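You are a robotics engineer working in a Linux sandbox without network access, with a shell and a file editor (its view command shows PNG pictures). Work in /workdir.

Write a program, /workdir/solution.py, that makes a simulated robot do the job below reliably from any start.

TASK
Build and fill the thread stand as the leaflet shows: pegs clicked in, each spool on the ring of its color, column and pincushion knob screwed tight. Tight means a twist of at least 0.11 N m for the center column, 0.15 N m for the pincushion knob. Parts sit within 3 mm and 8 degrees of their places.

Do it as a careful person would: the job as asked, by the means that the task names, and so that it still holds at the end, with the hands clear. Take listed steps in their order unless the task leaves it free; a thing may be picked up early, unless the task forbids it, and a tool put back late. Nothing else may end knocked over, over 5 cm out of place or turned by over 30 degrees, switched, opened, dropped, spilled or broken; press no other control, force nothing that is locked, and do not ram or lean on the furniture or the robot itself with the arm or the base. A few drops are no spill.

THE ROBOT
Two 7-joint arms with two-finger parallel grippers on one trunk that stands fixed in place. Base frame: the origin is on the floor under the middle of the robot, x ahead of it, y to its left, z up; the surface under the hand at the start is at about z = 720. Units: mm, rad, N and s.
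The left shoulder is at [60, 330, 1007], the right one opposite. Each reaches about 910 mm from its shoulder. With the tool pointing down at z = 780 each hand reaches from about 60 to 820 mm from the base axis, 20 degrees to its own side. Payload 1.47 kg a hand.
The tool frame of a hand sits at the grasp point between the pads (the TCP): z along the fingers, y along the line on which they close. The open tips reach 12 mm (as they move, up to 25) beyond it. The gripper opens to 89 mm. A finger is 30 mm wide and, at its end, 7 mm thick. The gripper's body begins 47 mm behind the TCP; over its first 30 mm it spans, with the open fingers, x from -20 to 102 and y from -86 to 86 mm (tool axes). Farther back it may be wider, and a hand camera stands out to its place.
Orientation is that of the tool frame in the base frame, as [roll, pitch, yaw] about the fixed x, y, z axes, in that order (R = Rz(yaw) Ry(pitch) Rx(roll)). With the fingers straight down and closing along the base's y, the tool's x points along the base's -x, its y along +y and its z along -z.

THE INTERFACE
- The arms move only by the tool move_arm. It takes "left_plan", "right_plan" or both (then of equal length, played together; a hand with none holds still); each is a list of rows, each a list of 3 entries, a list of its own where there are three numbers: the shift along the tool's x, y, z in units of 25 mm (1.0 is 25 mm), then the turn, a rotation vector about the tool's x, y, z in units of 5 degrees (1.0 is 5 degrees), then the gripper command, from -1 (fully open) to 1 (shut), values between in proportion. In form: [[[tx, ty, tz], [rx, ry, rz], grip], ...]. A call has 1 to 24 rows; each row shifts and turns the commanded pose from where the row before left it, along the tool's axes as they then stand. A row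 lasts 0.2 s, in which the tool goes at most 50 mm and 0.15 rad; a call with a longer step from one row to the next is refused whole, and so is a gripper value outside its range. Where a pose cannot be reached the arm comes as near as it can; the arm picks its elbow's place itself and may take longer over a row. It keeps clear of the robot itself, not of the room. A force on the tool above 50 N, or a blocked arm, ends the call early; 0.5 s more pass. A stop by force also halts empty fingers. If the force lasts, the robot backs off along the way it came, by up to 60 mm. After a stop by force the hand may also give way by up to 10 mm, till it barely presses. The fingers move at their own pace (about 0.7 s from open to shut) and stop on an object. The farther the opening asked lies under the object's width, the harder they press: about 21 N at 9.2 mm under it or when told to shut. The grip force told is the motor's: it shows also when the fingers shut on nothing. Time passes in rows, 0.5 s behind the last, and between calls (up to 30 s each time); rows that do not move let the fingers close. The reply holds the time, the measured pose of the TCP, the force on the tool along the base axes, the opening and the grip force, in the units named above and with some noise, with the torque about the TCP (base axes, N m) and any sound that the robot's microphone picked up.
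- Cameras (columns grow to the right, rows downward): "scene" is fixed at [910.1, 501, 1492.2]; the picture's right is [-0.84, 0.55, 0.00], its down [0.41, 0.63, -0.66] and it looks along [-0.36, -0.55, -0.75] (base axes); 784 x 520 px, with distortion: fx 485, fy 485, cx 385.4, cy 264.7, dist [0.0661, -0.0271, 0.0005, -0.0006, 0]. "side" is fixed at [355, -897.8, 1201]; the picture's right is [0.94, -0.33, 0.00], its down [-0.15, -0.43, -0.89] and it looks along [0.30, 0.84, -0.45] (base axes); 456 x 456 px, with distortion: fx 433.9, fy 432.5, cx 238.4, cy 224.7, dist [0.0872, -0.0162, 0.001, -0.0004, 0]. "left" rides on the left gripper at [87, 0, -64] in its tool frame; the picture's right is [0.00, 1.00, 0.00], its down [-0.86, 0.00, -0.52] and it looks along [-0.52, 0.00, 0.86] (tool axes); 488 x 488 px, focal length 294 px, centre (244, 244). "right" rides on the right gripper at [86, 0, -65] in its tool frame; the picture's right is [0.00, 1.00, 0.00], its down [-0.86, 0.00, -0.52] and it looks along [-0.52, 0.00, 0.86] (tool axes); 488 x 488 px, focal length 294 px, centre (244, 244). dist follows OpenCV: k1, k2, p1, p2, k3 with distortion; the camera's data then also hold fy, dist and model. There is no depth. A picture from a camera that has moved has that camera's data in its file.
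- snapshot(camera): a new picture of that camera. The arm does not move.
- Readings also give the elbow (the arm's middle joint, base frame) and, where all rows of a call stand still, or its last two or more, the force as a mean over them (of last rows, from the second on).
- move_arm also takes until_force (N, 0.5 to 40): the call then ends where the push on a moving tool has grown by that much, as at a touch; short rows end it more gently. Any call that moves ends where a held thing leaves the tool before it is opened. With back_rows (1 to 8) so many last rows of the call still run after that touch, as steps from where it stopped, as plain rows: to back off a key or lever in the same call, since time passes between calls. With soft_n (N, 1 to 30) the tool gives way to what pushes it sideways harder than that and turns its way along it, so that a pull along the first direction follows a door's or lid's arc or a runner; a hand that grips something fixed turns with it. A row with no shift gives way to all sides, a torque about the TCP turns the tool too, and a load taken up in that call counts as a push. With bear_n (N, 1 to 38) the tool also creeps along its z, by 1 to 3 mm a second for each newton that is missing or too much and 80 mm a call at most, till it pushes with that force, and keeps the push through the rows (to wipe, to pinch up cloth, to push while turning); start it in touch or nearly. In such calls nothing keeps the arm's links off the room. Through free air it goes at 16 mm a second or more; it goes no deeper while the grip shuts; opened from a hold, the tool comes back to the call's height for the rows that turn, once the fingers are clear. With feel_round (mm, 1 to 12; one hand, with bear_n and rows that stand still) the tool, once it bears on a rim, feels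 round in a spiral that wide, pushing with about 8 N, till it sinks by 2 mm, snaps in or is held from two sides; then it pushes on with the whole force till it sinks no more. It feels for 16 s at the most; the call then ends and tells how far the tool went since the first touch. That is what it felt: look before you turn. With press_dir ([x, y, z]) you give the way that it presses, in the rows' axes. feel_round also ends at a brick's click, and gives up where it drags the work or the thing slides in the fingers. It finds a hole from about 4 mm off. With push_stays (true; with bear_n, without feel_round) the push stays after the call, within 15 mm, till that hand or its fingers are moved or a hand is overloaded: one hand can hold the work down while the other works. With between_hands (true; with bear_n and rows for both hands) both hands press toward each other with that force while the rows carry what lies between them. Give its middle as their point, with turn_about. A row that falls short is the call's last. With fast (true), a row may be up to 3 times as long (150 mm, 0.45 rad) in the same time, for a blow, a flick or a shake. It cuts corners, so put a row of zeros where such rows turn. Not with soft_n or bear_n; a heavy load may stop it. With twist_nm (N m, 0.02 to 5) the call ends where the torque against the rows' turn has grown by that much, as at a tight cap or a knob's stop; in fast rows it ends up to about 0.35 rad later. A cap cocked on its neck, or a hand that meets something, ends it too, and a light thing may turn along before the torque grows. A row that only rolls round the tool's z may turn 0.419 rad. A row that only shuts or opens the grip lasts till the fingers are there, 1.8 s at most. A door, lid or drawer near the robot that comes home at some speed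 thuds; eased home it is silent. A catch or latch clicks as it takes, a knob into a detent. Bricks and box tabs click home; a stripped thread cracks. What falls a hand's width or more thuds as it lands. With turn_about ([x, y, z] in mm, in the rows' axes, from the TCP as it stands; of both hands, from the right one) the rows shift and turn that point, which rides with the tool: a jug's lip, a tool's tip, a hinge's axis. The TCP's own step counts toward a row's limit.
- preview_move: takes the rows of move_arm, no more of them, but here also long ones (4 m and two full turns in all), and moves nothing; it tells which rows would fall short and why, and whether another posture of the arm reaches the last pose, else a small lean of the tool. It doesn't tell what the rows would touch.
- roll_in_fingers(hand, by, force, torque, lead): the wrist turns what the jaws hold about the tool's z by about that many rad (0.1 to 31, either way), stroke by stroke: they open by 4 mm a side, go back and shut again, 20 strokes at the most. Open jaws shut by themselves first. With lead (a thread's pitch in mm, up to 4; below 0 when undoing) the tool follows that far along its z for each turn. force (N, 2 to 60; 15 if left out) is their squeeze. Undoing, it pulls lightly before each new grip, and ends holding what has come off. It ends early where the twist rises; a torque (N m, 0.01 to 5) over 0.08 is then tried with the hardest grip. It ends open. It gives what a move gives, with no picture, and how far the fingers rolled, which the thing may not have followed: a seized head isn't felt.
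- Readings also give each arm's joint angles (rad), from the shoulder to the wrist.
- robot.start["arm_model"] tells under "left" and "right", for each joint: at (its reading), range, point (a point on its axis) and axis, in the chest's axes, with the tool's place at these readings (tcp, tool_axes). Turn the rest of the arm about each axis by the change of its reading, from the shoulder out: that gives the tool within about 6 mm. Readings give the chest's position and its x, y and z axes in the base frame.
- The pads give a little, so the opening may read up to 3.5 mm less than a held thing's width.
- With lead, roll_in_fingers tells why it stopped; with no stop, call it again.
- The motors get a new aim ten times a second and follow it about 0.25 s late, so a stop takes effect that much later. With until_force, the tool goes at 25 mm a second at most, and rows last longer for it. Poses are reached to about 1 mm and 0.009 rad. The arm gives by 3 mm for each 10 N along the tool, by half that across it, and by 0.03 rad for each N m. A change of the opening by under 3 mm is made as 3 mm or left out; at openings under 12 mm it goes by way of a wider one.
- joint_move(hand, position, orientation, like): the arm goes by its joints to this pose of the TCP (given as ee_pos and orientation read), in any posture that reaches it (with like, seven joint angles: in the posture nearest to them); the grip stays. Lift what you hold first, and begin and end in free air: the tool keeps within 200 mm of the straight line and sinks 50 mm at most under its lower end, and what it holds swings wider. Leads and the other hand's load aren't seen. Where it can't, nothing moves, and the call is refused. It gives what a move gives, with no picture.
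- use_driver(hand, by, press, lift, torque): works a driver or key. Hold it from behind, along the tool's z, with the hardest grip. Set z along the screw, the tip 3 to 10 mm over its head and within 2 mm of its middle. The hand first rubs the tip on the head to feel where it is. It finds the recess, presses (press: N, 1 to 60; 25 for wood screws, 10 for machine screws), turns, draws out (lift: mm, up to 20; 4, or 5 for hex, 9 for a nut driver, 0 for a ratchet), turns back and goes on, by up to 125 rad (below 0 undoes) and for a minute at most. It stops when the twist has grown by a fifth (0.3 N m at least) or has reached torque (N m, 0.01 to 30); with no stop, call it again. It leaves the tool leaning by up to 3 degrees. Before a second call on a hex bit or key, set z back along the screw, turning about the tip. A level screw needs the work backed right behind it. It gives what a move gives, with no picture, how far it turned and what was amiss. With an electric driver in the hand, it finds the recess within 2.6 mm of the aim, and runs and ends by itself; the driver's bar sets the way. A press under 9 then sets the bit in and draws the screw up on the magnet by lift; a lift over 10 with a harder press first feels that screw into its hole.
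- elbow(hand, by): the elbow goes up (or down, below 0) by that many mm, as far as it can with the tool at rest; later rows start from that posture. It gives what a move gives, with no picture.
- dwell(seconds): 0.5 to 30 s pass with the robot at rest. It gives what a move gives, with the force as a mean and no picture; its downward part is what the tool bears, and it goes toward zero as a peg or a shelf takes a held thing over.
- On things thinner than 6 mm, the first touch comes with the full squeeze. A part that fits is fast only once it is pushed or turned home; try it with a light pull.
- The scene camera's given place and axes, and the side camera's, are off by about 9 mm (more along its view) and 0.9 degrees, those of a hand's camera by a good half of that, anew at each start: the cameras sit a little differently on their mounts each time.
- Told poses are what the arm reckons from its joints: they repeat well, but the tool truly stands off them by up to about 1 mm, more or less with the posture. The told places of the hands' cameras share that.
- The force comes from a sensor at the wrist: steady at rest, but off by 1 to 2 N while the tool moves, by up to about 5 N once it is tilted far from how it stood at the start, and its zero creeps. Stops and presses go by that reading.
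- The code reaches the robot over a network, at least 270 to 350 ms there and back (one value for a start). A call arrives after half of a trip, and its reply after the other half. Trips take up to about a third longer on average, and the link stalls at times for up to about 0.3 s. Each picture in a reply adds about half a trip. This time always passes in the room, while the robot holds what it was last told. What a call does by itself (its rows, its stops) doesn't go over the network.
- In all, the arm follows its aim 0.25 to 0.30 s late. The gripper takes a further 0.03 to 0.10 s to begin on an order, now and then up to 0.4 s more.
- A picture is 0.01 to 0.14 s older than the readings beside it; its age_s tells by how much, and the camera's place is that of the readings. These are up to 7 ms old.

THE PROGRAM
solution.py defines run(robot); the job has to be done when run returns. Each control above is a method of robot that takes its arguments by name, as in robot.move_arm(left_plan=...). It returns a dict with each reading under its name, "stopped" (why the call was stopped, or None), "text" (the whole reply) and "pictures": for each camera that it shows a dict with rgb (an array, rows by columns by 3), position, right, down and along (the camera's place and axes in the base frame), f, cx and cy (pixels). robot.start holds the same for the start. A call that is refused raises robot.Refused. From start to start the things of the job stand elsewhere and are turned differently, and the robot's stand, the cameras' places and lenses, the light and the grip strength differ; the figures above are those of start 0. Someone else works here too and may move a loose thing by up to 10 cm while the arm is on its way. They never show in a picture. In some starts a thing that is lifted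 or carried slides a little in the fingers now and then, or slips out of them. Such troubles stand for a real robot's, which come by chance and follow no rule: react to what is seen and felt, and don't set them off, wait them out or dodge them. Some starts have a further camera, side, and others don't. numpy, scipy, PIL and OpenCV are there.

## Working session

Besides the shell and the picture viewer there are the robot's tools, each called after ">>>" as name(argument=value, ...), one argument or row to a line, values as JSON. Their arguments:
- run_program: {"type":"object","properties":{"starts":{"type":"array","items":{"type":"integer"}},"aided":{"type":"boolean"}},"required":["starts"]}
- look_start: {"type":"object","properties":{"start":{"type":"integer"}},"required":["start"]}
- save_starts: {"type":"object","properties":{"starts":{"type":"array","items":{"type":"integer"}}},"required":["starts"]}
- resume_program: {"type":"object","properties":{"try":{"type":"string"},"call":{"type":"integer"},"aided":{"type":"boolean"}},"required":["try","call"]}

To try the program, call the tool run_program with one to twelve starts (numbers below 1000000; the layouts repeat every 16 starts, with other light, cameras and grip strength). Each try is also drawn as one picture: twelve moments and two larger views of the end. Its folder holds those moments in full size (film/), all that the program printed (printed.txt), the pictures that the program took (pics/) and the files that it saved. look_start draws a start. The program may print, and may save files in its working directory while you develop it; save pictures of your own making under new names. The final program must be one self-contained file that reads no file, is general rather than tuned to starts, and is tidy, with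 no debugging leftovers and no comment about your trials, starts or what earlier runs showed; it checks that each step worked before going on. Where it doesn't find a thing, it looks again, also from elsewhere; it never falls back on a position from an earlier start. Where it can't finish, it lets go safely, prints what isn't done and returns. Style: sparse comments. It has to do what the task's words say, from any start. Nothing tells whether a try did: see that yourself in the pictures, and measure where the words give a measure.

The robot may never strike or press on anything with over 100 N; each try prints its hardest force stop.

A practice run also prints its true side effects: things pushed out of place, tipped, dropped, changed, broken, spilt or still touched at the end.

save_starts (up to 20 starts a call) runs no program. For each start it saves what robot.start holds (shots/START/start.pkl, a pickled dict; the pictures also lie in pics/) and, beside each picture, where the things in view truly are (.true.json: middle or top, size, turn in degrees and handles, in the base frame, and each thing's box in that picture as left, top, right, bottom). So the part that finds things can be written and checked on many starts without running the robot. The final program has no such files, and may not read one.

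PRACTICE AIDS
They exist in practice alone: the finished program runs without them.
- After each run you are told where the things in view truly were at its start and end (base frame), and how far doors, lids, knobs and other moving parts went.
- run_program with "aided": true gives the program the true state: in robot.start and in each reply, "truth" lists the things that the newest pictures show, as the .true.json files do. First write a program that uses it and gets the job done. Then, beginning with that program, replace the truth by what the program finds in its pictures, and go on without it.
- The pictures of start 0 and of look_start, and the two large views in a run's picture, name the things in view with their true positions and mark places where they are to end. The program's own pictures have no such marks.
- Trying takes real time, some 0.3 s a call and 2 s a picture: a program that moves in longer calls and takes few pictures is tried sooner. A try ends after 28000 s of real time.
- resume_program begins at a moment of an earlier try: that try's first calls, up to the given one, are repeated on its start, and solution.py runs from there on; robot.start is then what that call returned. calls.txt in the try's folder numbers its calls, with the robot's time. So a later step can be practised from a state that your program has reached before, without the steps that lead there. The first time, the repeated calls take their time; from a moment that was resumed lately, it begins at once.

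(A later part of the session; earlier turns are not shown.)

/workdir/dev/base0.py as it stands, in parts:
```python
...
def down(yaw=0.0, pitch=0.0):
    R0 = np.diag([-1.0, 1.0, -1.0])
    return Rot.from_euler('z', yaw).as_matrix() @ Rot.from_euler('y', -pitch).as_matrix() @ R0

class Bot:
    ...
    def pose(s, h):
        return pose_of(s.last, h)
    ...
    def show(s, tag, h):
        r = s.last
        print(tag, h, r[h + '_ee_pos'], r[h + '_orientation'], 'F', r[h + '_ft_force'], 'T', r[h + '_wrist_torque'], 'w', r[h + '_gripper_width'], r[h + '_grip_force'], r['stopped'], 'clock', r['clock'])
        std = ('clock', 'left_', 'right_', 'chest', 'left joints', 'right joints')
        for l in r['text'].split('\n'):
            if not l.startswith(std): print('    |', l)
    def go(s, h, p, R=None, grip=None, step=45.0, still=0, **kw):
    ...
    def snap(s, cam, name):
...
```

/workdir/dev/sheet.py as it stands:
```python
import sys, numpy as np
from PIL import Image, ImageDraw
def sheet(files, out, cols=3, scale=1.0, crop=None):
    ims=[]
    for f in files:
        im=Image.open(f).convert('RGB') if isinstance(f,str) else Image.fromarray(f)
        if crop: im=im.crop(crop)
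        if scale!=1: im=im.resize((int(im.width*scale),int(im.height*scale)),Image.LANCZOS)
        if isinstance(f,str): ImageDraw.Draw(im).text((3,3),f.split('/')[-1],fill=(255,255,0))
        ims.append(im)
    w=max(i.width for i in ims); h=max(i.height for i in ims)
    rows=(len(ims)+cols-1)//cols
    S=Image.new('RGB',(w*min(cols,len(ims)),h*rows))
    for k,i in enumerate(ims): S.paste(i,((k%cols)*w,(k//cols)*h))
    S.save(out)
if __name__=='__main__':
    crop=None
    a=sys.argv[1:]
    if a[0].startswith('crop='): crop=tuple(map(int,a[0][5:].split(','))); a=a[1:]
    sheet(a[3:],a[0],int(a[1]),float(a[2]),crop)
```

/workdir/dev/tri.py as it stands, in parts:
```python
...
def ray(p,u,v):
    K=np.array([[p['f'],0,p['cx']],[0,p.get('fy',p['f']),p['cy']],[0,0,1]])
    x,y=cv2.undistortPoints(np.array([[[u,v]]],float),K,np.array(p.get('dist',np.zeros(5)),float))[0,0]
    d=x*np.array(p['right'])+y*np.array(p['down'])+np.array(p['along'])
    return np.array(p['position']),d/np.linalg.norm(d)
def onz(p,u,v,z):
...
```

View /workdir/tmp/a.png

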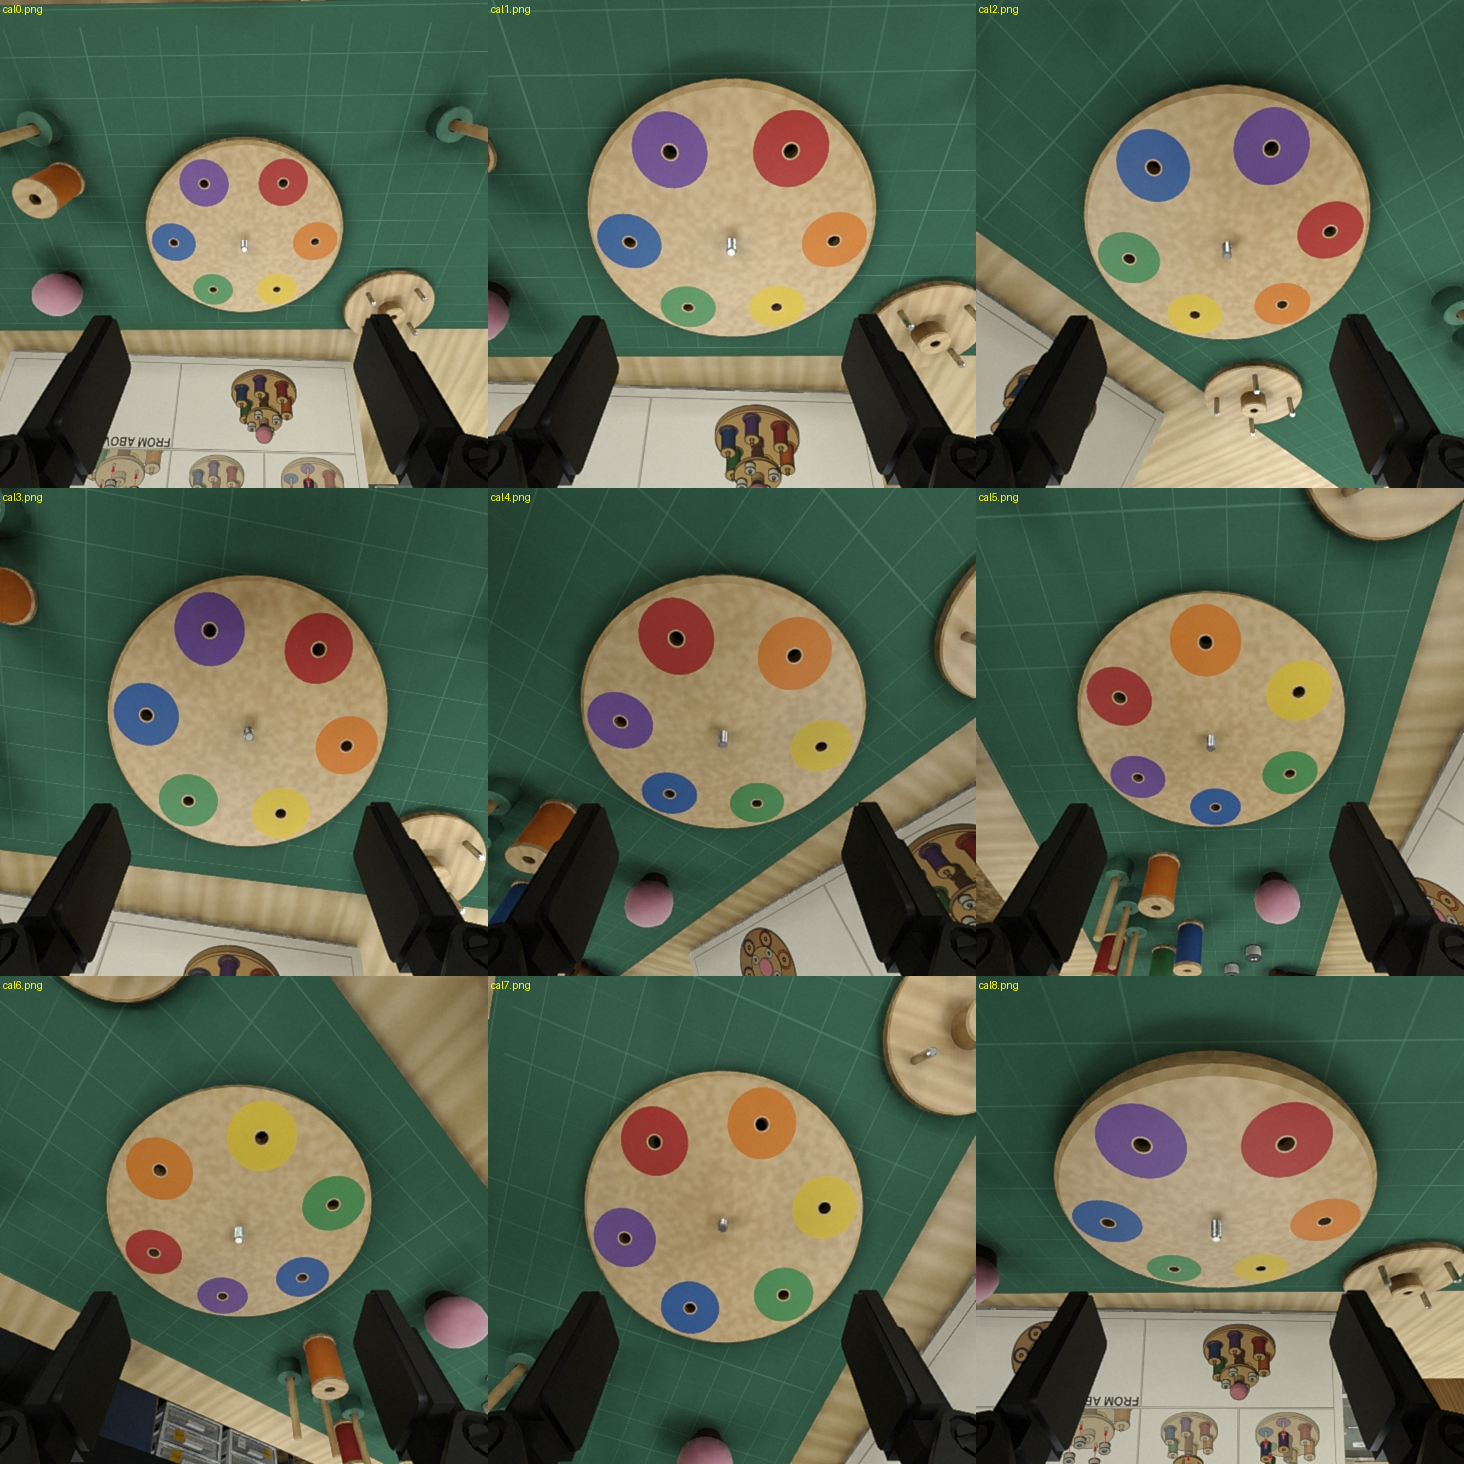

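View /workdir/tmp/b.png

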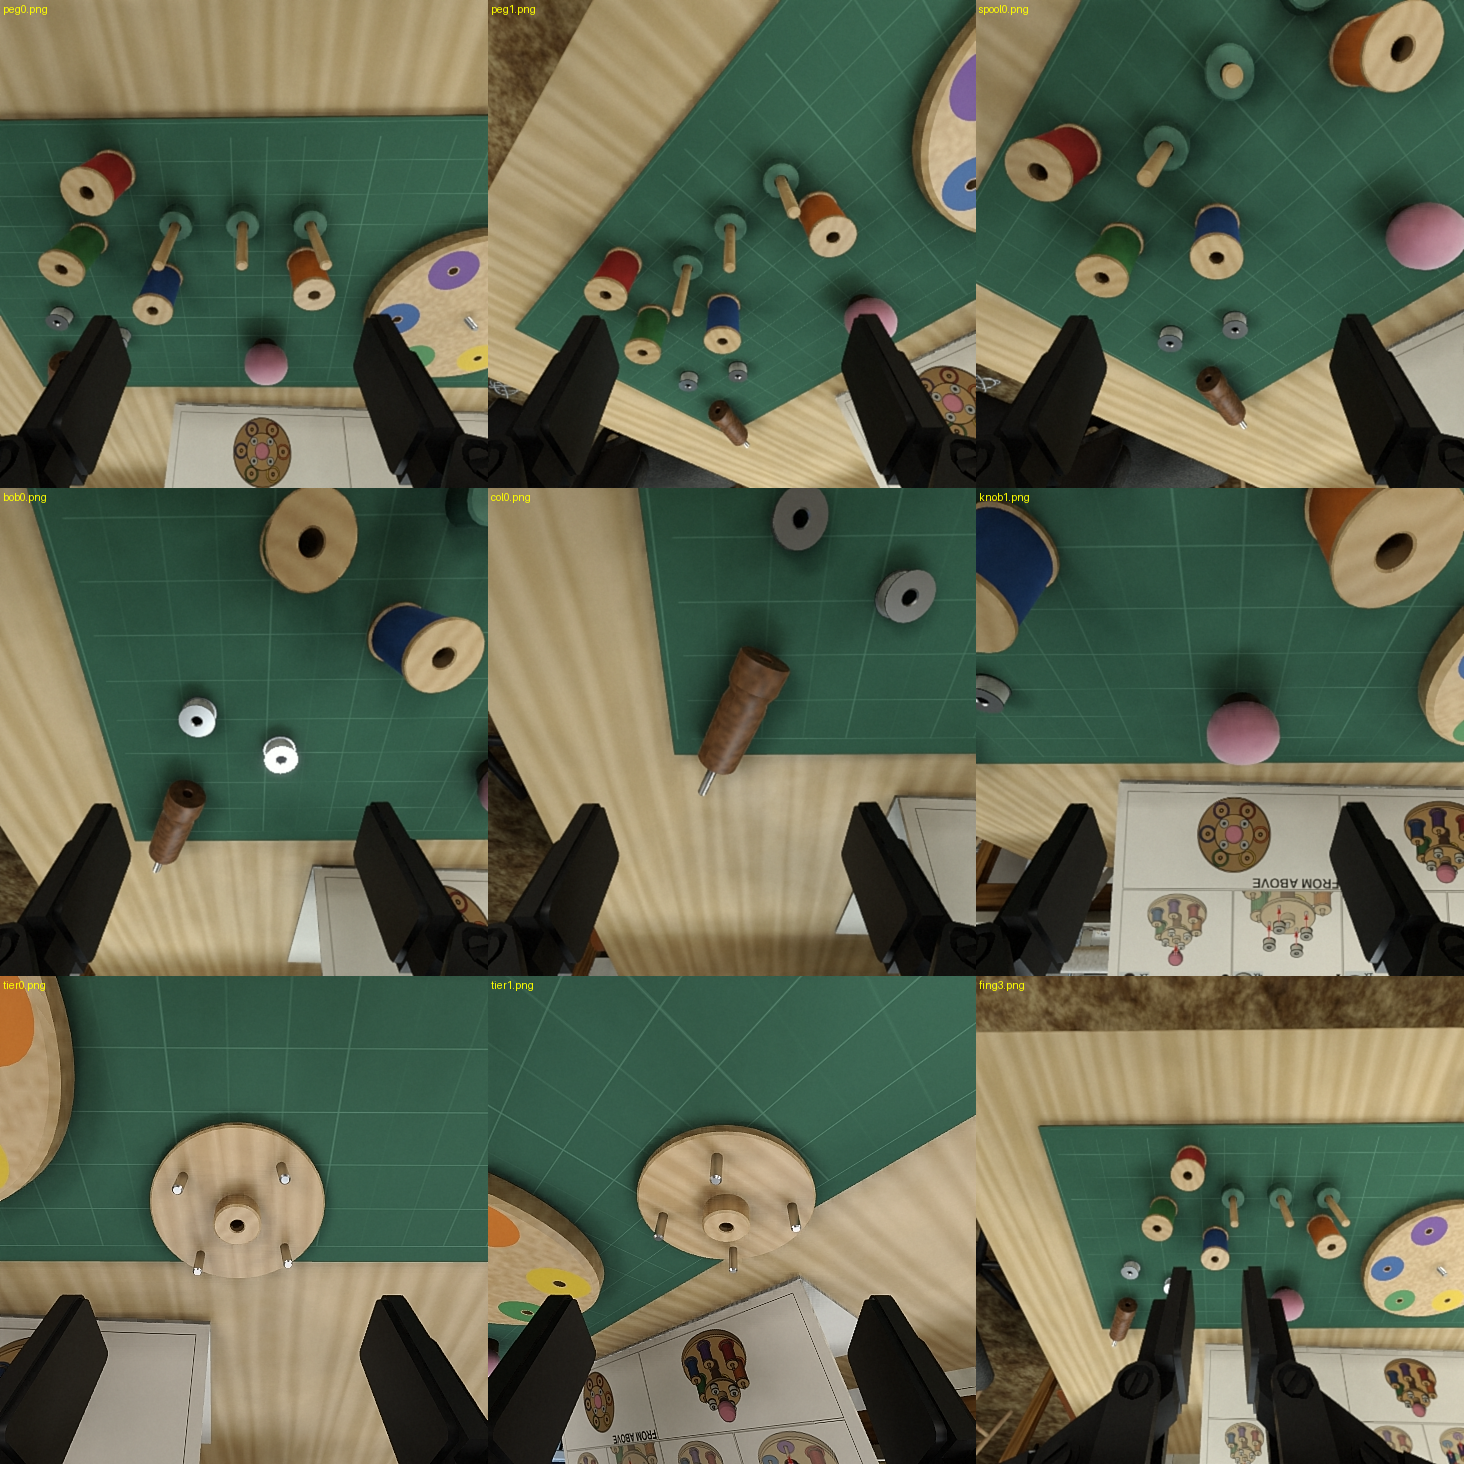

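```bash
cd /workdir; python3 dev/sheet.py crop=0,60,488,400 tmp/a.png 4 0.8 $(for s in 0 1 2 3 4 5 6 7 8 9 10 11 12 13 14 15; do echo shots/$s/pics/000_left.png; done);  python3 dev/sheet.py crop=0,60,488,400 tmp/b.png 4 0.8 $(for s in 0 1 2 3 4 5 6 7 8 9 10 11 12 13 14 15; do echo shots/$s/pics/000_right.png; done)
```

```text
(no output)
```

View /workdir/tmp/a.png

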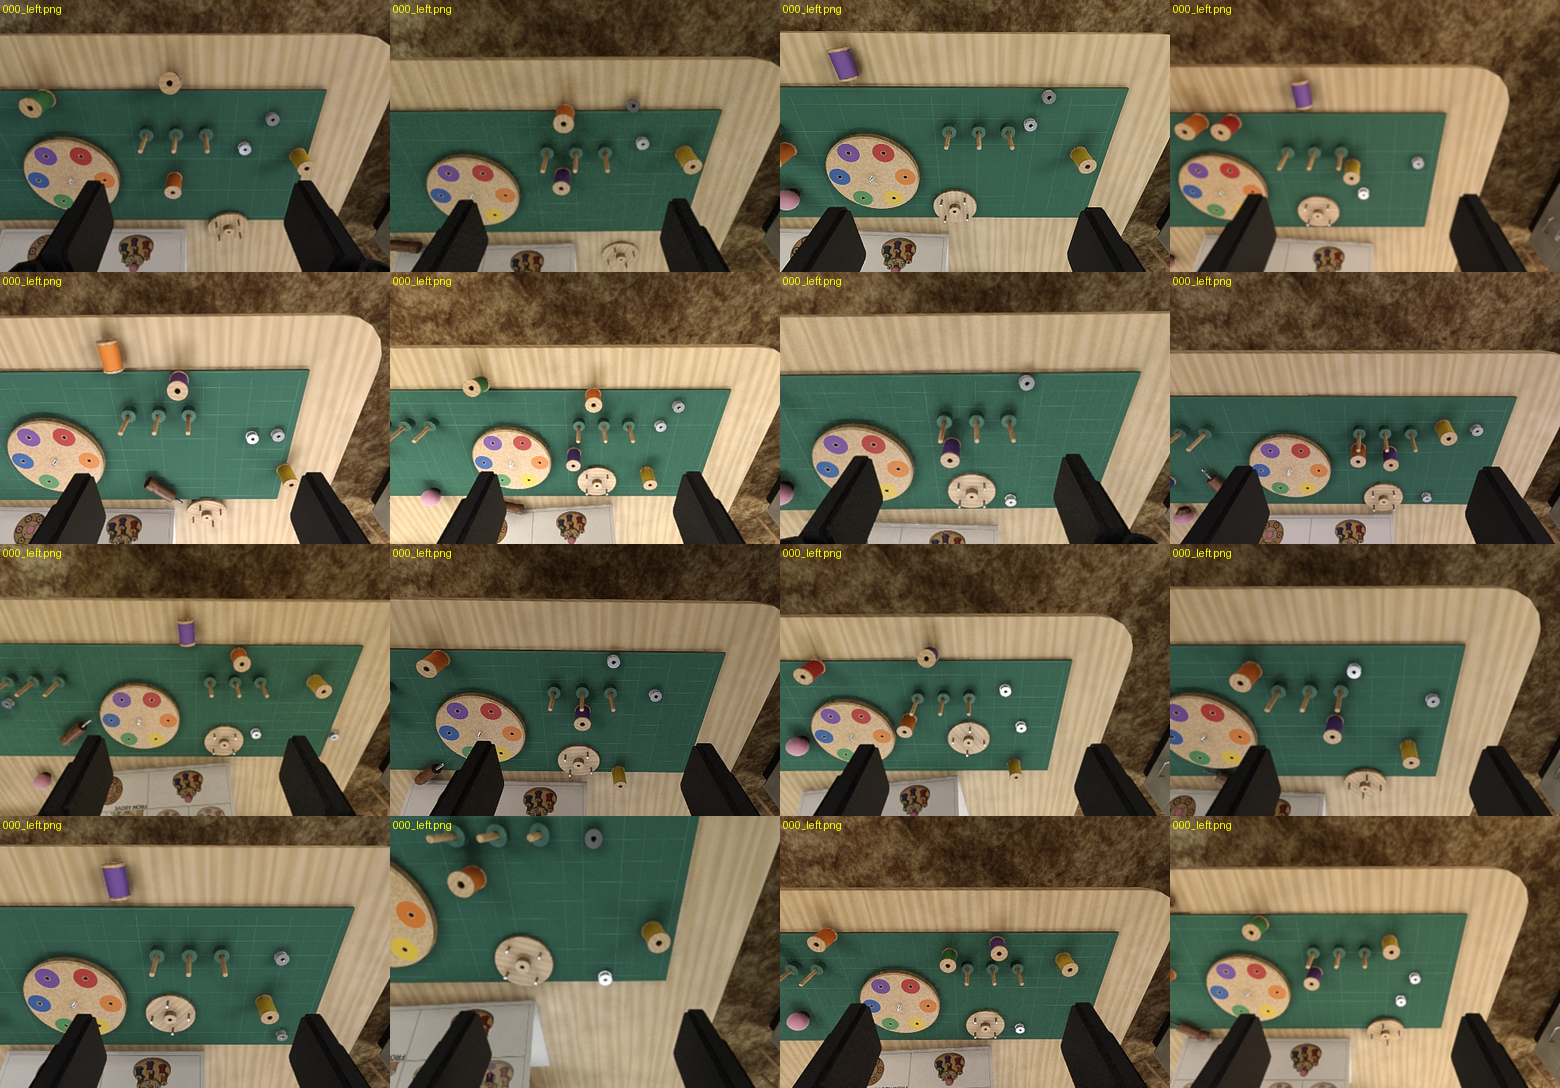

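View /workdir/tmp/b.png

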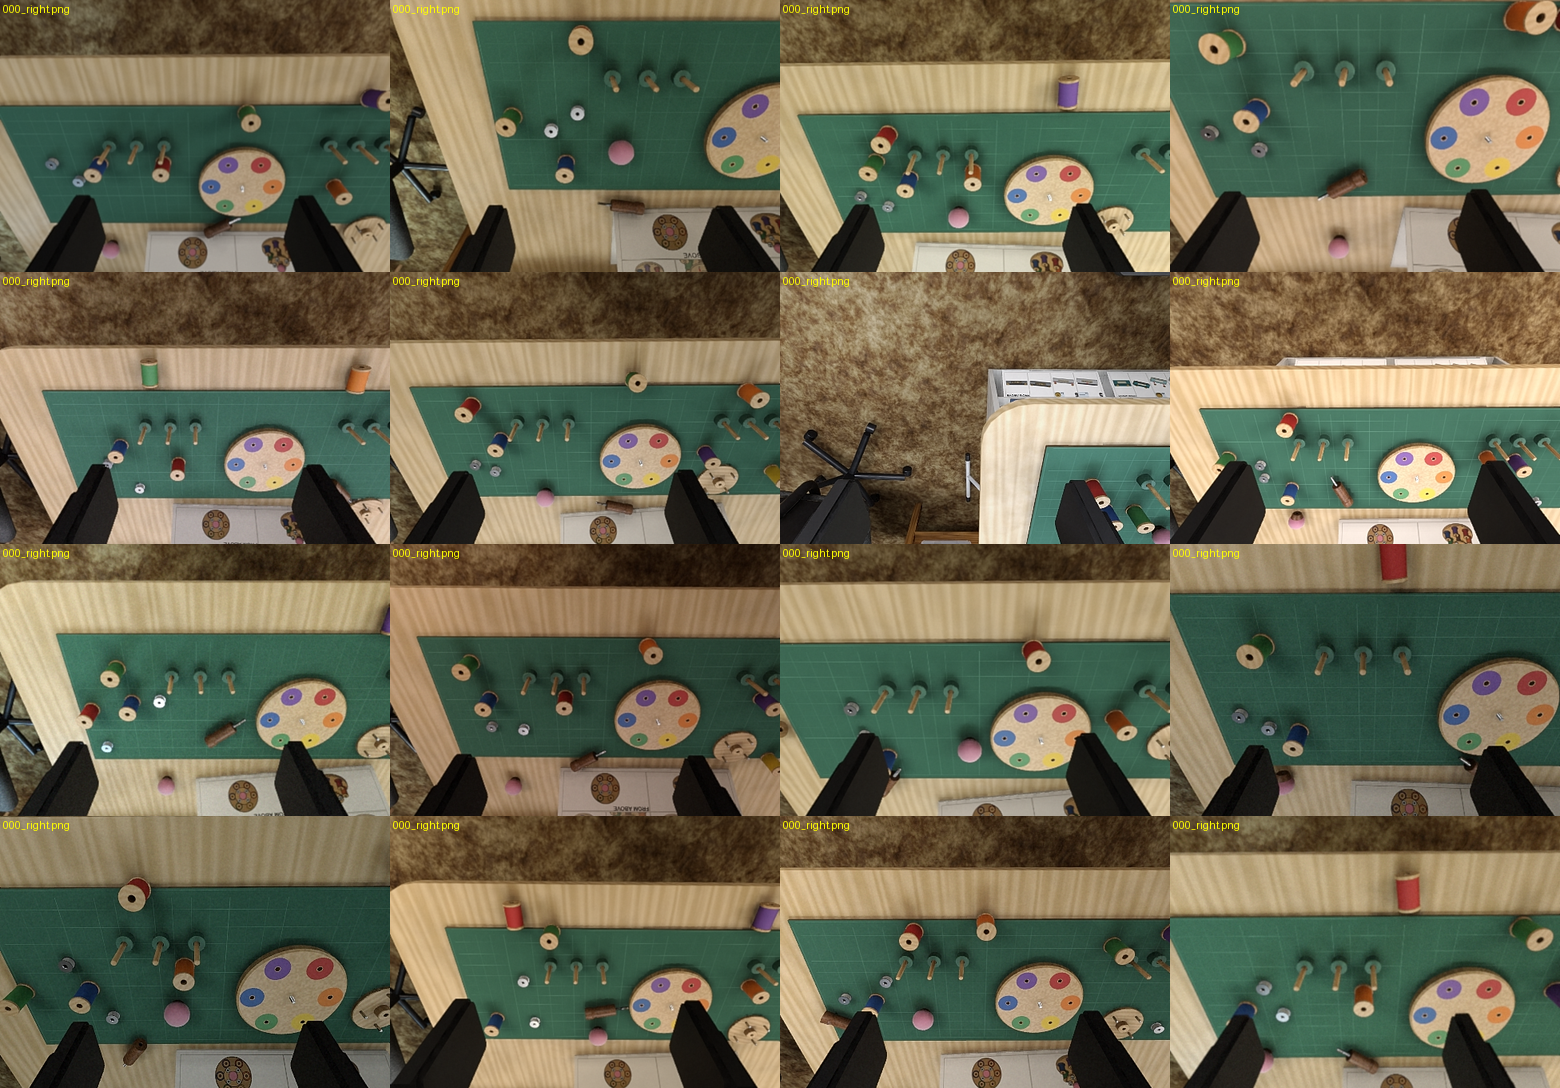

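```bash
cd /workdir; cat > dev/v0.py <<'EOF'
import pickle, numpy as np, cv2
from scipy.spatial.transform import Rotation as Rot
from scipy.optimize import least_squares
from scipy import ndimage as ndi
def orth(M):
    u,s,v=np.linalg.svd(M); return u@v
class View:
    def __init__(s,pic,cal=np.zeros(6)):
        s.rgb=pic['rgb']; s.f=pic['f']; s.c=np.array([pic['cx'],pic['cy']])
        s.p0=np.array(pic['position'],float); s.R0=orth(np.array([pic['right'],pic['down'],pic['along']],float).T)
        s.set(cal); s.im=cv2.GaussianBlur(s.rgb.astype(np.float32),(0,0),0.7); s.k1=0
    def set(s,cal):
        s.p=s.p0+s.R0@cal[:3]; s.R=s.R0@Rot.from_rotvec(cal[3:6]).as_matrix()
    def proj(s,P):
        q=(np.asarray(P)-s.p)@s.R
        x=q[...,:2]/q[...,2:]
        x=x*(1+s.k1*(x**2).sum(-1,keepdims=True))
        return x*s.f+s.c
    def ray(s,uv):
        x=(np.asarray(uv,float)-s.c)/s.f
        d=np.concatenate([x,np.ones(x.shape[:-1]+(1,))],-1)@s.R.T
        return d/np.linalg.norm(d,axis=-1,keepdims=True)
    def onz(s,uv,z):
        d=s.ray(uv); return s.p+d*((z-s.p[2])/d[...,2:])
    def sample(s,uv):
        uv=np.asarray(uv,np.float32); sh=uv.shape[:-1]
        return np.stack([ndi.map_coordinates(s.im[...,k],[uv[...,1].ravel(),uv[...,0].ravel()],order=1,mode='nearest').reshape(sh) for k in range(3)],-1)
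    def edges(s,uv,n,L):
        t=np.arange(-L,L+.01,.5)
        pr=s.sample(uv[:,None]+t[None,:,None]*n[:,None])
        g=np.linalg.norm(pr[:,4:]-pr[:,:-4],axis=-1); tt=t[2:-2]
        i=np.clip(g.argmax(1),1,len(tt)-2); a=np.arange(len(i))
        d=0.5*(g[a,i-1]-g[a,i+1])/(g[a,i-1]-2*g[a,i]+g[a,i+1]-1e-6)
        return uv+(tt[i]+np.clip(d,-1,1)*.5)[:,None]*n,g[a,i]
def circle(c,r,n=48):
    a=np.arange(n)*2*np.pi/n
    return np.asarray(c)+r*np.c_[np.cos(a),np.sin(a),0*a]
def normals(uv):
    t=np.roll(uv,-1,0)-np.roll(uv,1,0); n=np.c_[t[:,1],-t[:,0]]
    return n/np.linalg.norm(n,axis=1,keepdims=True)
def load(f,cal=np.zeros(6)): return View(pickle.load(open(f,'rb')),cal)
EOF
cat > dev/cal0.py <<'EOF'
import sys; sys.path.insert(0,'dev')
from v0 import *
V=[load(f'runs/003_start2/cal{i}.pkl') for i in range(9)]
def rings(x): 
    a=x[9]+np.arange(6)*np.pi/3
    return np.c_[x[6]+x[10]*np.cos(a),x[7]+x[10]*np.sin(a),x[8]+0*a]
x=np.r_[np.zeros(6),650,-65,741,np.pi/6,62,20, 0, 0]
# init from dark holes
obs=[]
for v in V:
    g=v.im.sum(-1); 
    uv=v.proj(rings(x)); o=[]
    dog=cv2.GaussianBlur(g,(0,0),2.5)-cv2.GaussianBlur(g,(0,0),7)
    for u in uv:
        u=np.round(u).astype(int); w=dog[u[1]-18:u[1]+19,u[0]-18:u[0]+19]
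        j=np.unravel_index(w.argmin(),w.shape); o.append([u[0]-18+j[1],u[1]-18+j[0]])
    obs.append(np.array(o))
def r0(y):
    out=[]
    for v,o in zip(V,obs):
        v.set(y); out.append((v.proj(rings(y))-o).ravel())
    return np.r_[np.concatenate(out),y[11:]-x[11:]]
x=least_squares(r0,x,loss='soft_l1').x; print(x.round(3), np.abs(r0(x)).mean())
for free in (0,1):
  for it in range(3):
    obs=[]
    for v in V:
        v.set(x); o=[]
        for c in rings(x):
            uv=v.proj(circle(c,x[11])); n=normals(uv); e,g=v.edges(uv,n,4); o.append((e,n))
        obs.append(o)
    def r1(y):
        out=[]
        for v,o in zip(V,obs):
            v.set(y); v.f=293.8+y[12]; v.k1=y[13]
            for c,(e,n) in zip(rings(y),o):
                out.append(((v.proj(circle(c,y[11]))-e)*n).sum(1))
        return np.r_[np.concatenate(out),y[12:]*(1e-3 if free else 1e4)]
    x=least_squares(r1,x,loss='soft_l1',f_scale=.3).x
  print(x.round(4), np.abs(r1(x)).mean())
  # per view base shift
  for v,o in zip(V,obs):
    def r2(d):
        return np.concatenate([((v.proj(circle(c+d,x[11]))-e)*n).sum(1) for c,(e,n) in zip(rings(x),o)])
    r=least_squares(r2,np.zeros(3),loss='soft_l1',f_scale=.3); print(r.x.round(2),np.abs(r.fun).mean().round(3))
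  if not free: np.save('tmp/cal2r.npy',x)
EOF
python3 dev/cal0.py
```

```text
[ 2.00300e+00 -2.07800e+00 -2.15600e+00  1.00000e-03 -6.00000e-03
 -1.00000e-03  6.43768e+02 -6.59690e+01  7.41160e+02  5.31000e-01
  6.20410e+01  2.00000e+01  0.00000e+00  0.00000e+00] 0.4789756327263719
[ 2.064500e+00 -2.888700e+00 -3.620500e+00 -1.900000e-03 -5.900000e-03
  7.000000e-03  6.436418e+02 -6.585870e+01  7.415848e+02  5.241000e-01
  6.255440e+01  1.943690e+01  0.000000e+00 -0.000000e+00] 0.3199677509251488
[ 0.15 -0.01 -0.66] 0.366
[-0.09  0.1   0.1 ] 0.241
[-0.01  0.07 -0.23] 0.303
[ 0.09 -0.04  0.02] 0.212
[ 0.1  -0.13 -0.03] 0.272
[-0.01  0.1   0.1 ] 0.294
[0.11 0.05 0.09] 0.289
[-0.11 -0.01  0.12] 0.154
[ 0.12  0.03 -0.07] 0.406
[ 2.011700e+00 -2.969800e+00 -3.190000e+00 -2.400000e-03 -5.700000e-03
  6.800000e-03  6.437027e+02 -6.586160e+01  7.414410e+02  5.244000e-01
  6.183310e+01  1.921510e+01  3.027500e+00  3.600000e-03] 0.3252247142419769
[ 0.12 -0.   -0.49] 0.357
[-0.09  0.1   0.13] 0.252
[-0.01  0.05 -0.21] 0.31
[ 0.1  -0.07 -0.06] 0.23
[ 0.1  -0.12 -0.03] 0.28
[-0.01  0.11  0.12] 0.313
[0.1  0.04 0.1 ] 0.298
[-0.1  -0.01  0.  ] 0.181
[-0.02  0.05  0.06] 0.424
```

```bash
cd /workdir; cat >> dev/cal0.py <<'EOF'
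x=np.load('tmp/cal2r.npy')
for k,(v,o) in enumerate(zip(V,obs)):
    v.set(x); v.f=293.8; v.k1=0
    row=[]
    for c,(e,n) in zip(rings(x),o):
        uv=v.proj(circle(c,x[11]))
        d=((e-uv)*n).sum(1)
        A=np.c_[n,np.ones(len(n))]
        s=np.linalg.lstsq(A,d,rcond=None)[0]
        row.append('%5.2f %5.2f %5.2f (%.2f)'%(*s,np.std(d-A@s)))
    print(' | '.join(row))
v=V[1]
im=cv2.resize(v.rgb,None,fx=4,fy=4,interpolation=cv2.INTER_CUBIC)
for c in rings(x):
    for r in (x[11],3.6):
        for u in v.proj(circle(c,r,24)): cv2.circle(im,tuple(np.round((u+.5)*4-.5).astype(int)),1,(255,255,255),-1)
cv2.imwrite('tmp/a.png',im[280:1400,360:1600,::-1])
EOF
python3 dev/cal0.py | tail -9
```

```text
 0.32  0.51 -0.47 (0.86) |  0.45 -0.24 -0.25 (0.78) | -0.17 -0.07  0.17 (0.09) |  0.12 -0.12  0.14 (0.09) | -0.03 -0.29  0.09 (0.59) | -0.35  0.39 -0.39 (0.88)
 0.43  0.69 -0.49 (0.75) |  0.26 -0.10 -0.07 (0.12) |  0.22 -0.10 -0.04 (0.11) |  0.19 -0.11 -0.06 (0.10) |  0.14 -0.13  0.07 (0.11) | -0.32  0.57 -0.41 (0.77)
-0.23  0.53 -0.47 (0.88) |  0.49  0.38 -0.47 (0.81) | -0.06 -0.18  0.07 (0.08) | -0.01  0.00  0.00 (0.12) |  0.22  0.03  0.12 (0.11) | -0.32 -0.05 -0.21 (0.88)
 0.10  0.78 -0.36 (0.83) |  0.07  0.14 -0.17 (0.44) | -0.11  0.13  0.03 (0.11) | -0.09  0.19 -0.03 (0.10) | -0.05  0.13  0.11 (0.10) | -0.42  0.48 -0.26 (0.81)
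 0.21  0.17 -0.15 (0.58) | -0.08  0.22 -0.05 (0.13) |  0.10  0.38  0.06 (0.12) |  0.12  0.20  0.07 (0.08) | -0.42  0.65 -0.23 (0.79) |  0.22  0.74 -0.35 (0.79)
-0.07 -0.19 -0.04 (0.12) | -0.04 -0.15 -0.05 (0.10) |  0.03 -0.09  0.06 (0.13) | -0.67  0.41 -0.36 (0.85) | -0.06  0.75 -0.31 (0.80) |  0.61  0.29 -0.35 (0.89)
 0.07 -0.18 -0.02 (0.11) |  0.14 -0.18 -0.02 (0.10) | -0.56  0.12 -0.24 (0.86) | -0.18  0.72 -0.43 (0.84) |  0.59  0.50 -0.27 (0.83) |  0.08 -0.15 -0.01 (0.09)
-0.14 -0.05 -0.08 (0.11) | -0.22 -0.13 -0.07 (0.11) | -0.14 -0.06  0.05 (0.10) | -0.20 -0.03  0.02 (0.11) | -0.43  0.62 -0.24 (0.82) |  0.11  0.36 -0.19 (0.72)
 0.44  0.60 -0.56 (0.78) |  0.52  0.03 -0.30 (0.84) | -0.10  0.08  0.00 (0.11) |  0.28  0.28  0.05 (0.13) | -0.44  0.21 -0.16 (0.88) | -0.28  0.64 -0.45 (0.84)
```

View /workdir/tmp/a.png

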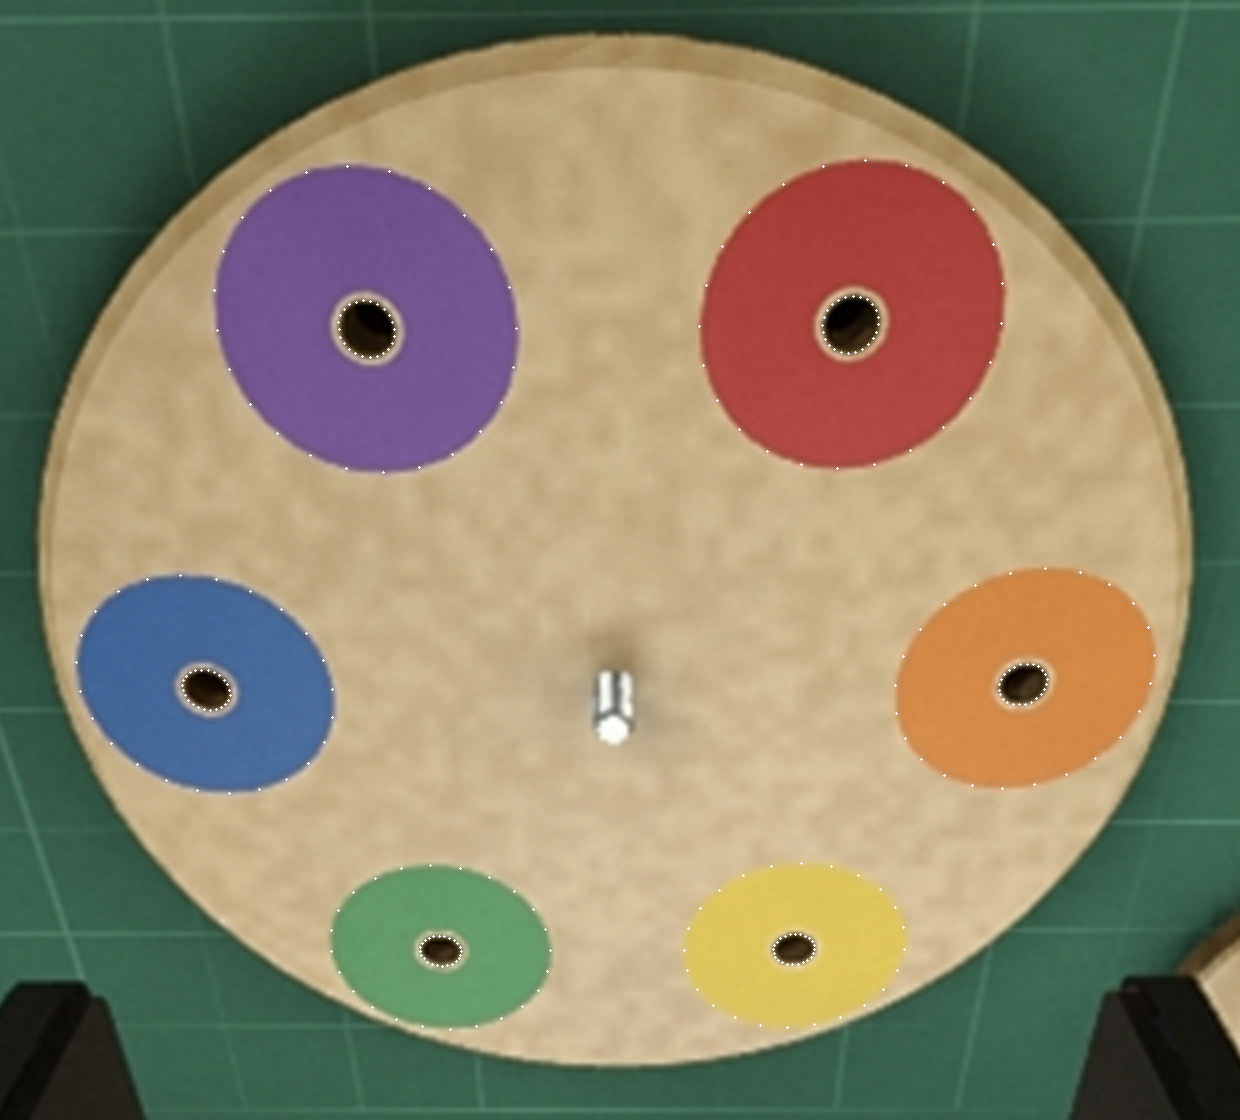

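```bash
cd /workdir; python3 - <<'EOF'
import re
s=open('dev/cal0.py').read()
s=s.replace("e,g=v.edges(uv,n,4); o.append((e,n))","e,g=v.edges(uv,n,3); ok=np.linalg.norm(circle(c,x[11])[:,:2]-x[6:8],axis=1)<75; o.append((e,n*ok[:,None]))")
s=s[:s.index("x=np.load('tmp/cal2r.npy')")]
open('dev/cal0.py','w').write(s)
EOF
python3 dev/cal0.py
cat > dev/meas0.py <<'EOF'
import sys; sys.path.insert(0,'dev')
from v0 import *
x=np.load('tmp/cal2r.npy')
R='runs/003_start2/'
def fitc(names,c,r,L=4,free=(1,1,1,1),mask=None):
    V=[load(R+n+'.pkl',x) if isinstance(n,str) else n for n in names]
    y=np.r_[c,r].astype(float); y0=y.copy()
    for it in range(4):
        obs=[]
        for v in V:
            uv=v.proj(circle(y[:3],y[3])); n=normals(uv); e,g=v.edges(uv,n,L if it<2 else 2.5); obs.append((e,n))
        def f(y): return np.r_[np.concatenate([((v.proj(circle(y[:3],y[3]))-e)*n).sum(1) for v,(e,n) in zip(V,obs)]),(y-y0)*np.where(free,1e-3,1e3)]
        r=least_squares(f,y,loss='cauchy',f_scale=.3); y=r.x
    print(names,y.round(2),np.median(np.abs(r.fun)).round(2)); return y
if __name__=='__main__':
    print('blue'); fitc(['peg0','peg1','spool0','bob0'],[607,-334,770],15); fitc(['peg0','peg1','spool0','bob0'],[607,-334,770],4.2,3)
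    print('orange'); fitc(['peg0','peg1','cal0'],[592,-213,770],15)
    print('red'); fitc(['peg0','peg1','spool0'],[512,-357,770],15)
    print('bob'); fitc(['peg1','spool0','bob0','col0'],[681,-391,738],10.3); fitc(['spool0','bob0','col0'],[681,-391,738],3.1,3)
    print('peg'); fitc(['peg0','peg1','spool0'],[550,-265,792],3.5,3)
    print('holder'); fitc(['peg0','peg1','spool0'],[550,-265,740],12,4)
    print('hole'); fitc([f'cal{i}' for i in range(1,9)],[643.7,-128,741.5],3.6,2.5)
    print('base'); fitc([f'cal{i}' for i in range(1,9)],[643.7,-65.9,738],88,4)
    print('stud'); fitc([f'cal{i}' for i in range(1,9)],[643.7,-65.9,753],2.5,3)
EOF
python3 dev/meas0.py
```

```text
[ 2.00300e+00 -2.07800e+00 -2.15600e+00  1.00000e-03 -6.00000e-03
 -1.00000e-03  6.43768e+02 -6.59690e+01  7.41160e+02  5.31000e-01
  6.20410e+01  2.00000e+01  0.00000e+00  0.00000e+00] 0.4789756327263719
[ 2.025000e+00 -3.301200e+00 -3.099300e+00 -3.900000e-03 -5.700000e-03
  7.800000e-03  6.436355e+02 -6.587710e+01  7.414342e+02  5.234000e-01
  6.241020e+01  1.938440e+01  0.000000e+00  0.000000e+00] 0.09499663185943913
[ 0.14 -0.   -0.4 ] 0.066
[-0.09  0.1   0.13] 0.075
[ 0.02  0.08 -0.26] 0.065
[ 0.08 -0.05  0.07] 0.07
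[ 0.1  -0.13 -0.04] 0.077
[-0.01  0.15  0.18] 0.076
[0.15 0.08 0.19] 0.075
[-0.12  0.04  0.17] 0.068
[ 0.22  0.02 -0.17] 0.082
[ 2.012000e+00 -3.305900e+00 -3.136900e+00 -4.000000e-03 -5.700000e-03
  7.700000e-03  6.436647e+02 -6.587850e+01  7.414029e+02  5.235000e-01
  6.208770e+01  1.928260e+01  1.597400e+00  3.600000e-03] 0.0938460638448469
[ 0.16 -0.   -0.4 ] 0.066
[-0.09  0.11  0.15] 0.073
[ 0.01  0.08 -0.26] 0.063
[ 0.08 -0.07  0.04] 0.068
[ 0.1  -0.12 -0.04] 0.077
[-0.01  0.15  0.17] 0.077
[0.14 0.07 0.17] 0.073
[-0.12  0.04  0.14] 0.068
[ 0.17  0.03 -0.13] 0.087
blue
['peg0', 'peg1', 'spool0', 'bob0'] [ 605.4  -334.46  769.73   14.99] 0.28
['peg0', 'peg1', 'spool0', 'bob0'] [ 605.4  -334.6   769.57    4.1 ] 0.2
orange
['peg0', 'peg1', 'cal0'] [ 590.   -213.41  769.98   15.03] 0.2
red
['peg0', 'peg1', 'spool0'] [ 510.39 -357.38  769.1    15.36] 0.38
bob
['peg1', 'spool0', 'bob0', 'col0'] [ 679.13 -391.44  737.81   10.38] 0.35
['spool0', 'bob0', 'col0'] [ 679.24 -391.74  737.26    2.95] 0.31
peg
['peg0', 'peg1', 'spool0'] [ 548.46 -265.26  790.89    3.53] 0.13
holder
['peg0', 'peg1', 'spool0'] [ 548.47 -265.17  740.63   11.94] 0.29
hole
['cal1', 'cal2', 'cal3', 'cal4', 'cal5', 'cal6', 'cal7', 'cal8'] [ 643.59 -128.2   741.47    3.33] 0.17
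base
['cal1', 'cal2', 'cal3', 'cal4', 'cal5', 'cal6', 'cal7', 'cal8'] [643.71 -65.82 738.58  86.57] 0.23
stud
['cal1', 'cal2', 'cal3', 'cal4', 'cal5', 'cal6', 'cal7', 'cal8'] [643.68 -65.82 753.4    2.02] 0.25
```

```bash
cd /workdir; cat dev/base0.py > solution.py; cat >> solution.py <<'EOF'

def gw(w): return 1 - 2 * w / 89.0
def run(robot):
    b = Bot(robot); h = 'right'
    b.go('left', [400, 400, 1000], down())
    b.go(h, [520, -120, 850], down(-0.5), still=1)
    J = lambda: print('     J', b.last[h + '_joint angles'])
    J()
    for d in [0.25, 0.5, 0.75, 1.0, 1.25, 1.5, 1.75, 2.0, 1.5, 1.0, 0.5, 0]:
        b.go(h, [520 + d, -120, 850]); J()
    b.go(h, [510, -100, 770], down(0))
    for w in [88.9, 66, 44, 22, 0]:
        b.go(h, [510, -100, 760], grip=gw(w), still=3)
        b.go(h, [510, -100, 730], until_force=3, step=2.0)
        b.last = robot.dwell(seconds=0.5); b.show('dwell', h)
    b.go(h, [510, -100, 850], grip=gw(25))
    b.go(h, [548.5, -215.2, 850])
    b.snap(h, 'peghover')
    b.go(h, [548.5, -215.2, 796], until_force=5)
    b.go(h, [548.5, -215.2, 796], grip=1)
    b.snap(h, 'peggrip')
    b.go(h, [548.5, -215.2, 830], step=10)
    b.go(h, [643.6, -128.2, 830])
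    b.go(h, [643.6, -128.2, 816], still=1)
    b.snap(h, 'pegover')
    b.go(h, [643.6, -128.2, 795], until_force=3, step=1.0)
    b.last = robot.dwell(seconds=0.5); b.show('dwell', h)
    b.snap(h, 'pegtouch')
    b.last = robot.move_arm(right_plan=[[[0,0,0],[0,0,0],1]] * 3, bear_n=20, feel_round=4); b.show('feel', h)
    b.snap(h, 'pegin')
    b.cmd[h] = b.pose(h)
    b.go(h, b.cmd[h][0], grip=gw(25), still=2)
    b.go(h, [643.6, -128.2, 860])
    b.snap(h, 'pegdone')
    b.go(h, [605.4, -334.5, 860], down(-0.9), grip=gw(46))
    b.go(h, [605.4, -334.5, 775], until_force=5)
    b.go(h, [605.4, -334.5, 775], grip=1)
    b.snap(h, 'spoolgrip')
    b.go(h, [605.4, -334.5, 860])
    b.go(h, [643.6, -128.2, 860], down(0))
    b.go(h, [643.6, -128.2, 850], still=1)
    b.snap(h, 'spoolover')
    b.go(h, [643.6, -128.2, 785], until_force=3, step=3.0)
    b.last = robot.dwell(seconds=0.5); b.show('dwell', h)
    b.snap(h, 'spoolin')
    b.go(h, b.cmd[h][0], grip=gw(44), still=2)
    b.go(h, [643.6, -128.2, 860])
    b.snap(h, 'spooldone')
EOF
```

```text
(no output)
```

>>> run_program(
  starts=[2],
)

```text
start 2: the program ran to its end; ended at 95 s after 62 calls; force stops 0; side effects: none; picture: runs/004_start2/film.png
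truly, at the start (base frame, mm): red wooden spool middle [512.0, -357.0, 748.0], turned 62.0 degrees; orange wooden spool middle [592.0, -213.0, 748.0], turned -27.0 degrees; yellow wooden spool middle [600.0, 321.0, 748.0], turned -102.0 degrees; green wooden spool middle [568.0, -391.0, 748.0], turned -77.0 degrees; blue wooden spool middle [607.0, -334.0, 748.0], turned -155.0 degrees; purple wooden spool middle [440.0, -65.0, 735.0], turned -82.0 degrees; bobbin tier middle [734.0, 87.0, 737.0], turned -174.0 degrees; wound bobbin middle [490.0, 246.0, 732.0], turned -161.0 degrees; wound bobbin middle [539.0, 223.0, 732.0], turned -91.0 degrees; wound bobbin middle [681.0, -391.0, 732.0], turned 61.0 degrees; wound bobbin middle [653.0, -441.0, 732.0], turned 158.0 degrees; center column middle [750.0, -470.0, 738.0], turned -23.0 degrees; spool peg middle [550.0, 85.0, 759.0], turned 180.0 degrees; spool peg middle [550.0, -215.0, 759.0], turned 180.0 degrees; spool peg middle [550.0, 135.0, 759.0], turned 180.0 degrees; spool peg middle [550.0, -265.0, 759.0], turned 180.0 degrees
truly, at the end (base frame, mm): red wooden spool middle [512.0, -357.0, 748.0], turned 62.0 degrees; orange wooden spool middle [592.0, -213.0, 748.0], turned -27.0 degrees; yellow wooden spool middle [600.0, 321.0, 748.0], turned -102.0 degrees; green wooden spool middle [568.0, -391.0, 748.0], turned -77.0 degrees; blue wooden spool middle [640.0, -378.0, 748.0], turned -150.0 degrees; purple wooden spool middle [440.0, -65.0, 735.0], turned -82.0 degrees; bobbin tier middle [734.0, 87.0, 737.0], turned -174.0 degrees; wound bobbin middle [490.0, 246.0, 732.0], turned -161.0 degrees; wound bobbin middle [539.0, 223.0, 732.0], turned -91.0 degrees; wound bobbin middle [681.0, -391.0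, 732.0], turned 61.0 degrees; wound bobbin middle [653.0, -441.0, 732.0], turned 158.0 degrees; center column middle [749.0, -472.0, 738.0], turned -105.0 degrees; spool peg middle [550.0, 85.0, 759.0], turned 180.0 degrees; spool peg middle [646.0, -128.0, 767.0], turned -179.0 degrees; spool peg middle [550.0, 135.0, 759.0], turned 180.0 degrees; spool peg middle [550.0, -265.0, 759.0], turned 180.0 degrees
.7 27.6 None clock 62.6
feel right [647.3, -127.2, 800.6] [-3.138, 0.012, 3.138] F [-0.5, 0.0, 0.6] T [-0.01, -0.03, 0.0] w 6.7 28.4 stopped in row 3 (right hand): it sank and bears again, or is held from two sides; the commanded pose is now the measured one clock 67.4
    | the right tool went since the first touch: [2.8, 0.3, -6.0]
    | stopped in row 3 (right hand): it sank and bears again, or is held from two sides; the commanded pose is now the measured one
go [ 647.3 -127.2  800.6] right [648.3, -126.9, 800.6] [-3.138, 0.012, 3.138] F [0.0, 0.1, 0.2] T [-0.01, -0.02, 0.0] w 24.9 0.1 None clock 69.6
go [ 643.6 -128.2  860. ] right [643.5, -128.6, 859.3] [-3.136, 0.012, 3.138] F [0.0, -0.5, -0.4] T [0.08, 0.01, 0.01] w 24.9 0.1 None clock 70.8
go [ 605.4 -334.5  860. ] right [606.7, -333.2, 860.0] [-3.142, 0.0, 2.239] F [0.0, 0.1, 0.1] T [0.0, 0.0, 0.01] w 46.1 0.0 None clock 74.3
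go [ 605.4 -334.5  775. ] right [606.1, -333.2, 774.9] [-3.142, 0.0, 2.239] F [0.0, 0.0, 0.1] T [0.02, -0.01, 0.01] w 46.1 0.1 None clock 78.7
go [ 605.4 -334.5  775. ] right [606.1, -333.2, 775.1] [3.14, 0.0, 2.239] F [0.0, 0.1, 0.1] T [0.0, -0.01, 0.01] w 0.0 22.3 None clock 80.1
go [ 605.4 -334.5  860. ] right [606.4, -333.5, 859.7] [3.14, 0.002, 2.239] F [-0.3, 0.0, -0.2] T [0.01, -0.04, 0.01] w 0.0 22.9 None clock 81.9
go [ 643.6 -128.2  860. ] right [644.6, -127.6, 859.4] [-3.138, -0.002, -3.138] F [0.0, 0.0, 0.1] T [-0.01, -0.03, -0.01] w 0.0 23.1 None clock 84.1
go [ 643.6 -128.2  850. ] right [644.2, -127.8, 849.2] [-3.14, -0.002, -3.14] F [0.0, -0.1, 0.1] T [0.02, -0.01, 0.0] w 0.0 22.7 None clock 85.4
go [ 643.6 -128.2  785. ] right [645.0, -126.9, 824.3] [-3.14, -0.002, -3.14] F [0.2, -0.1, 0.9] T [0.01, 0.02, 0.0] w 0.0 21.8 stopped in row 11 (right hand): the force on the tool changed by as much as was asked; the commanded pose now lies on the row's line, as far along as the tool got clock 88.9
    | stopped in row 11 (right hand): the force on the tool changed by as much as was asked; the commanded pose now lies on the row's line, as far along as the tool got
dwell right [644.9, -126.8, 824.3] [-3.14, -0.002, -3.14] F [0.0, -0.1, 1.0] T [0.01, 0.02, 0.0] w 0.0 22.0 None clock 90.2
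go [ 645.  -126.9  824.3] right [644.2, -127.5, 824.5] [-3.14, 0.0, -3.14] F [0.1, 0.1, 0.1] T [0.0, 0.01, 0.0] w 44.1 0.0 None clock 93.4
go [ 643.6 -128.2  860. ] right [642.8, -129.5, 860.6] [-3.14, 0.0, -3.14] F [-0.1, 0.2, 0.2] T [-0.02, -0.01, -0.01] w 44.1 0.0 None clock 94.5
```

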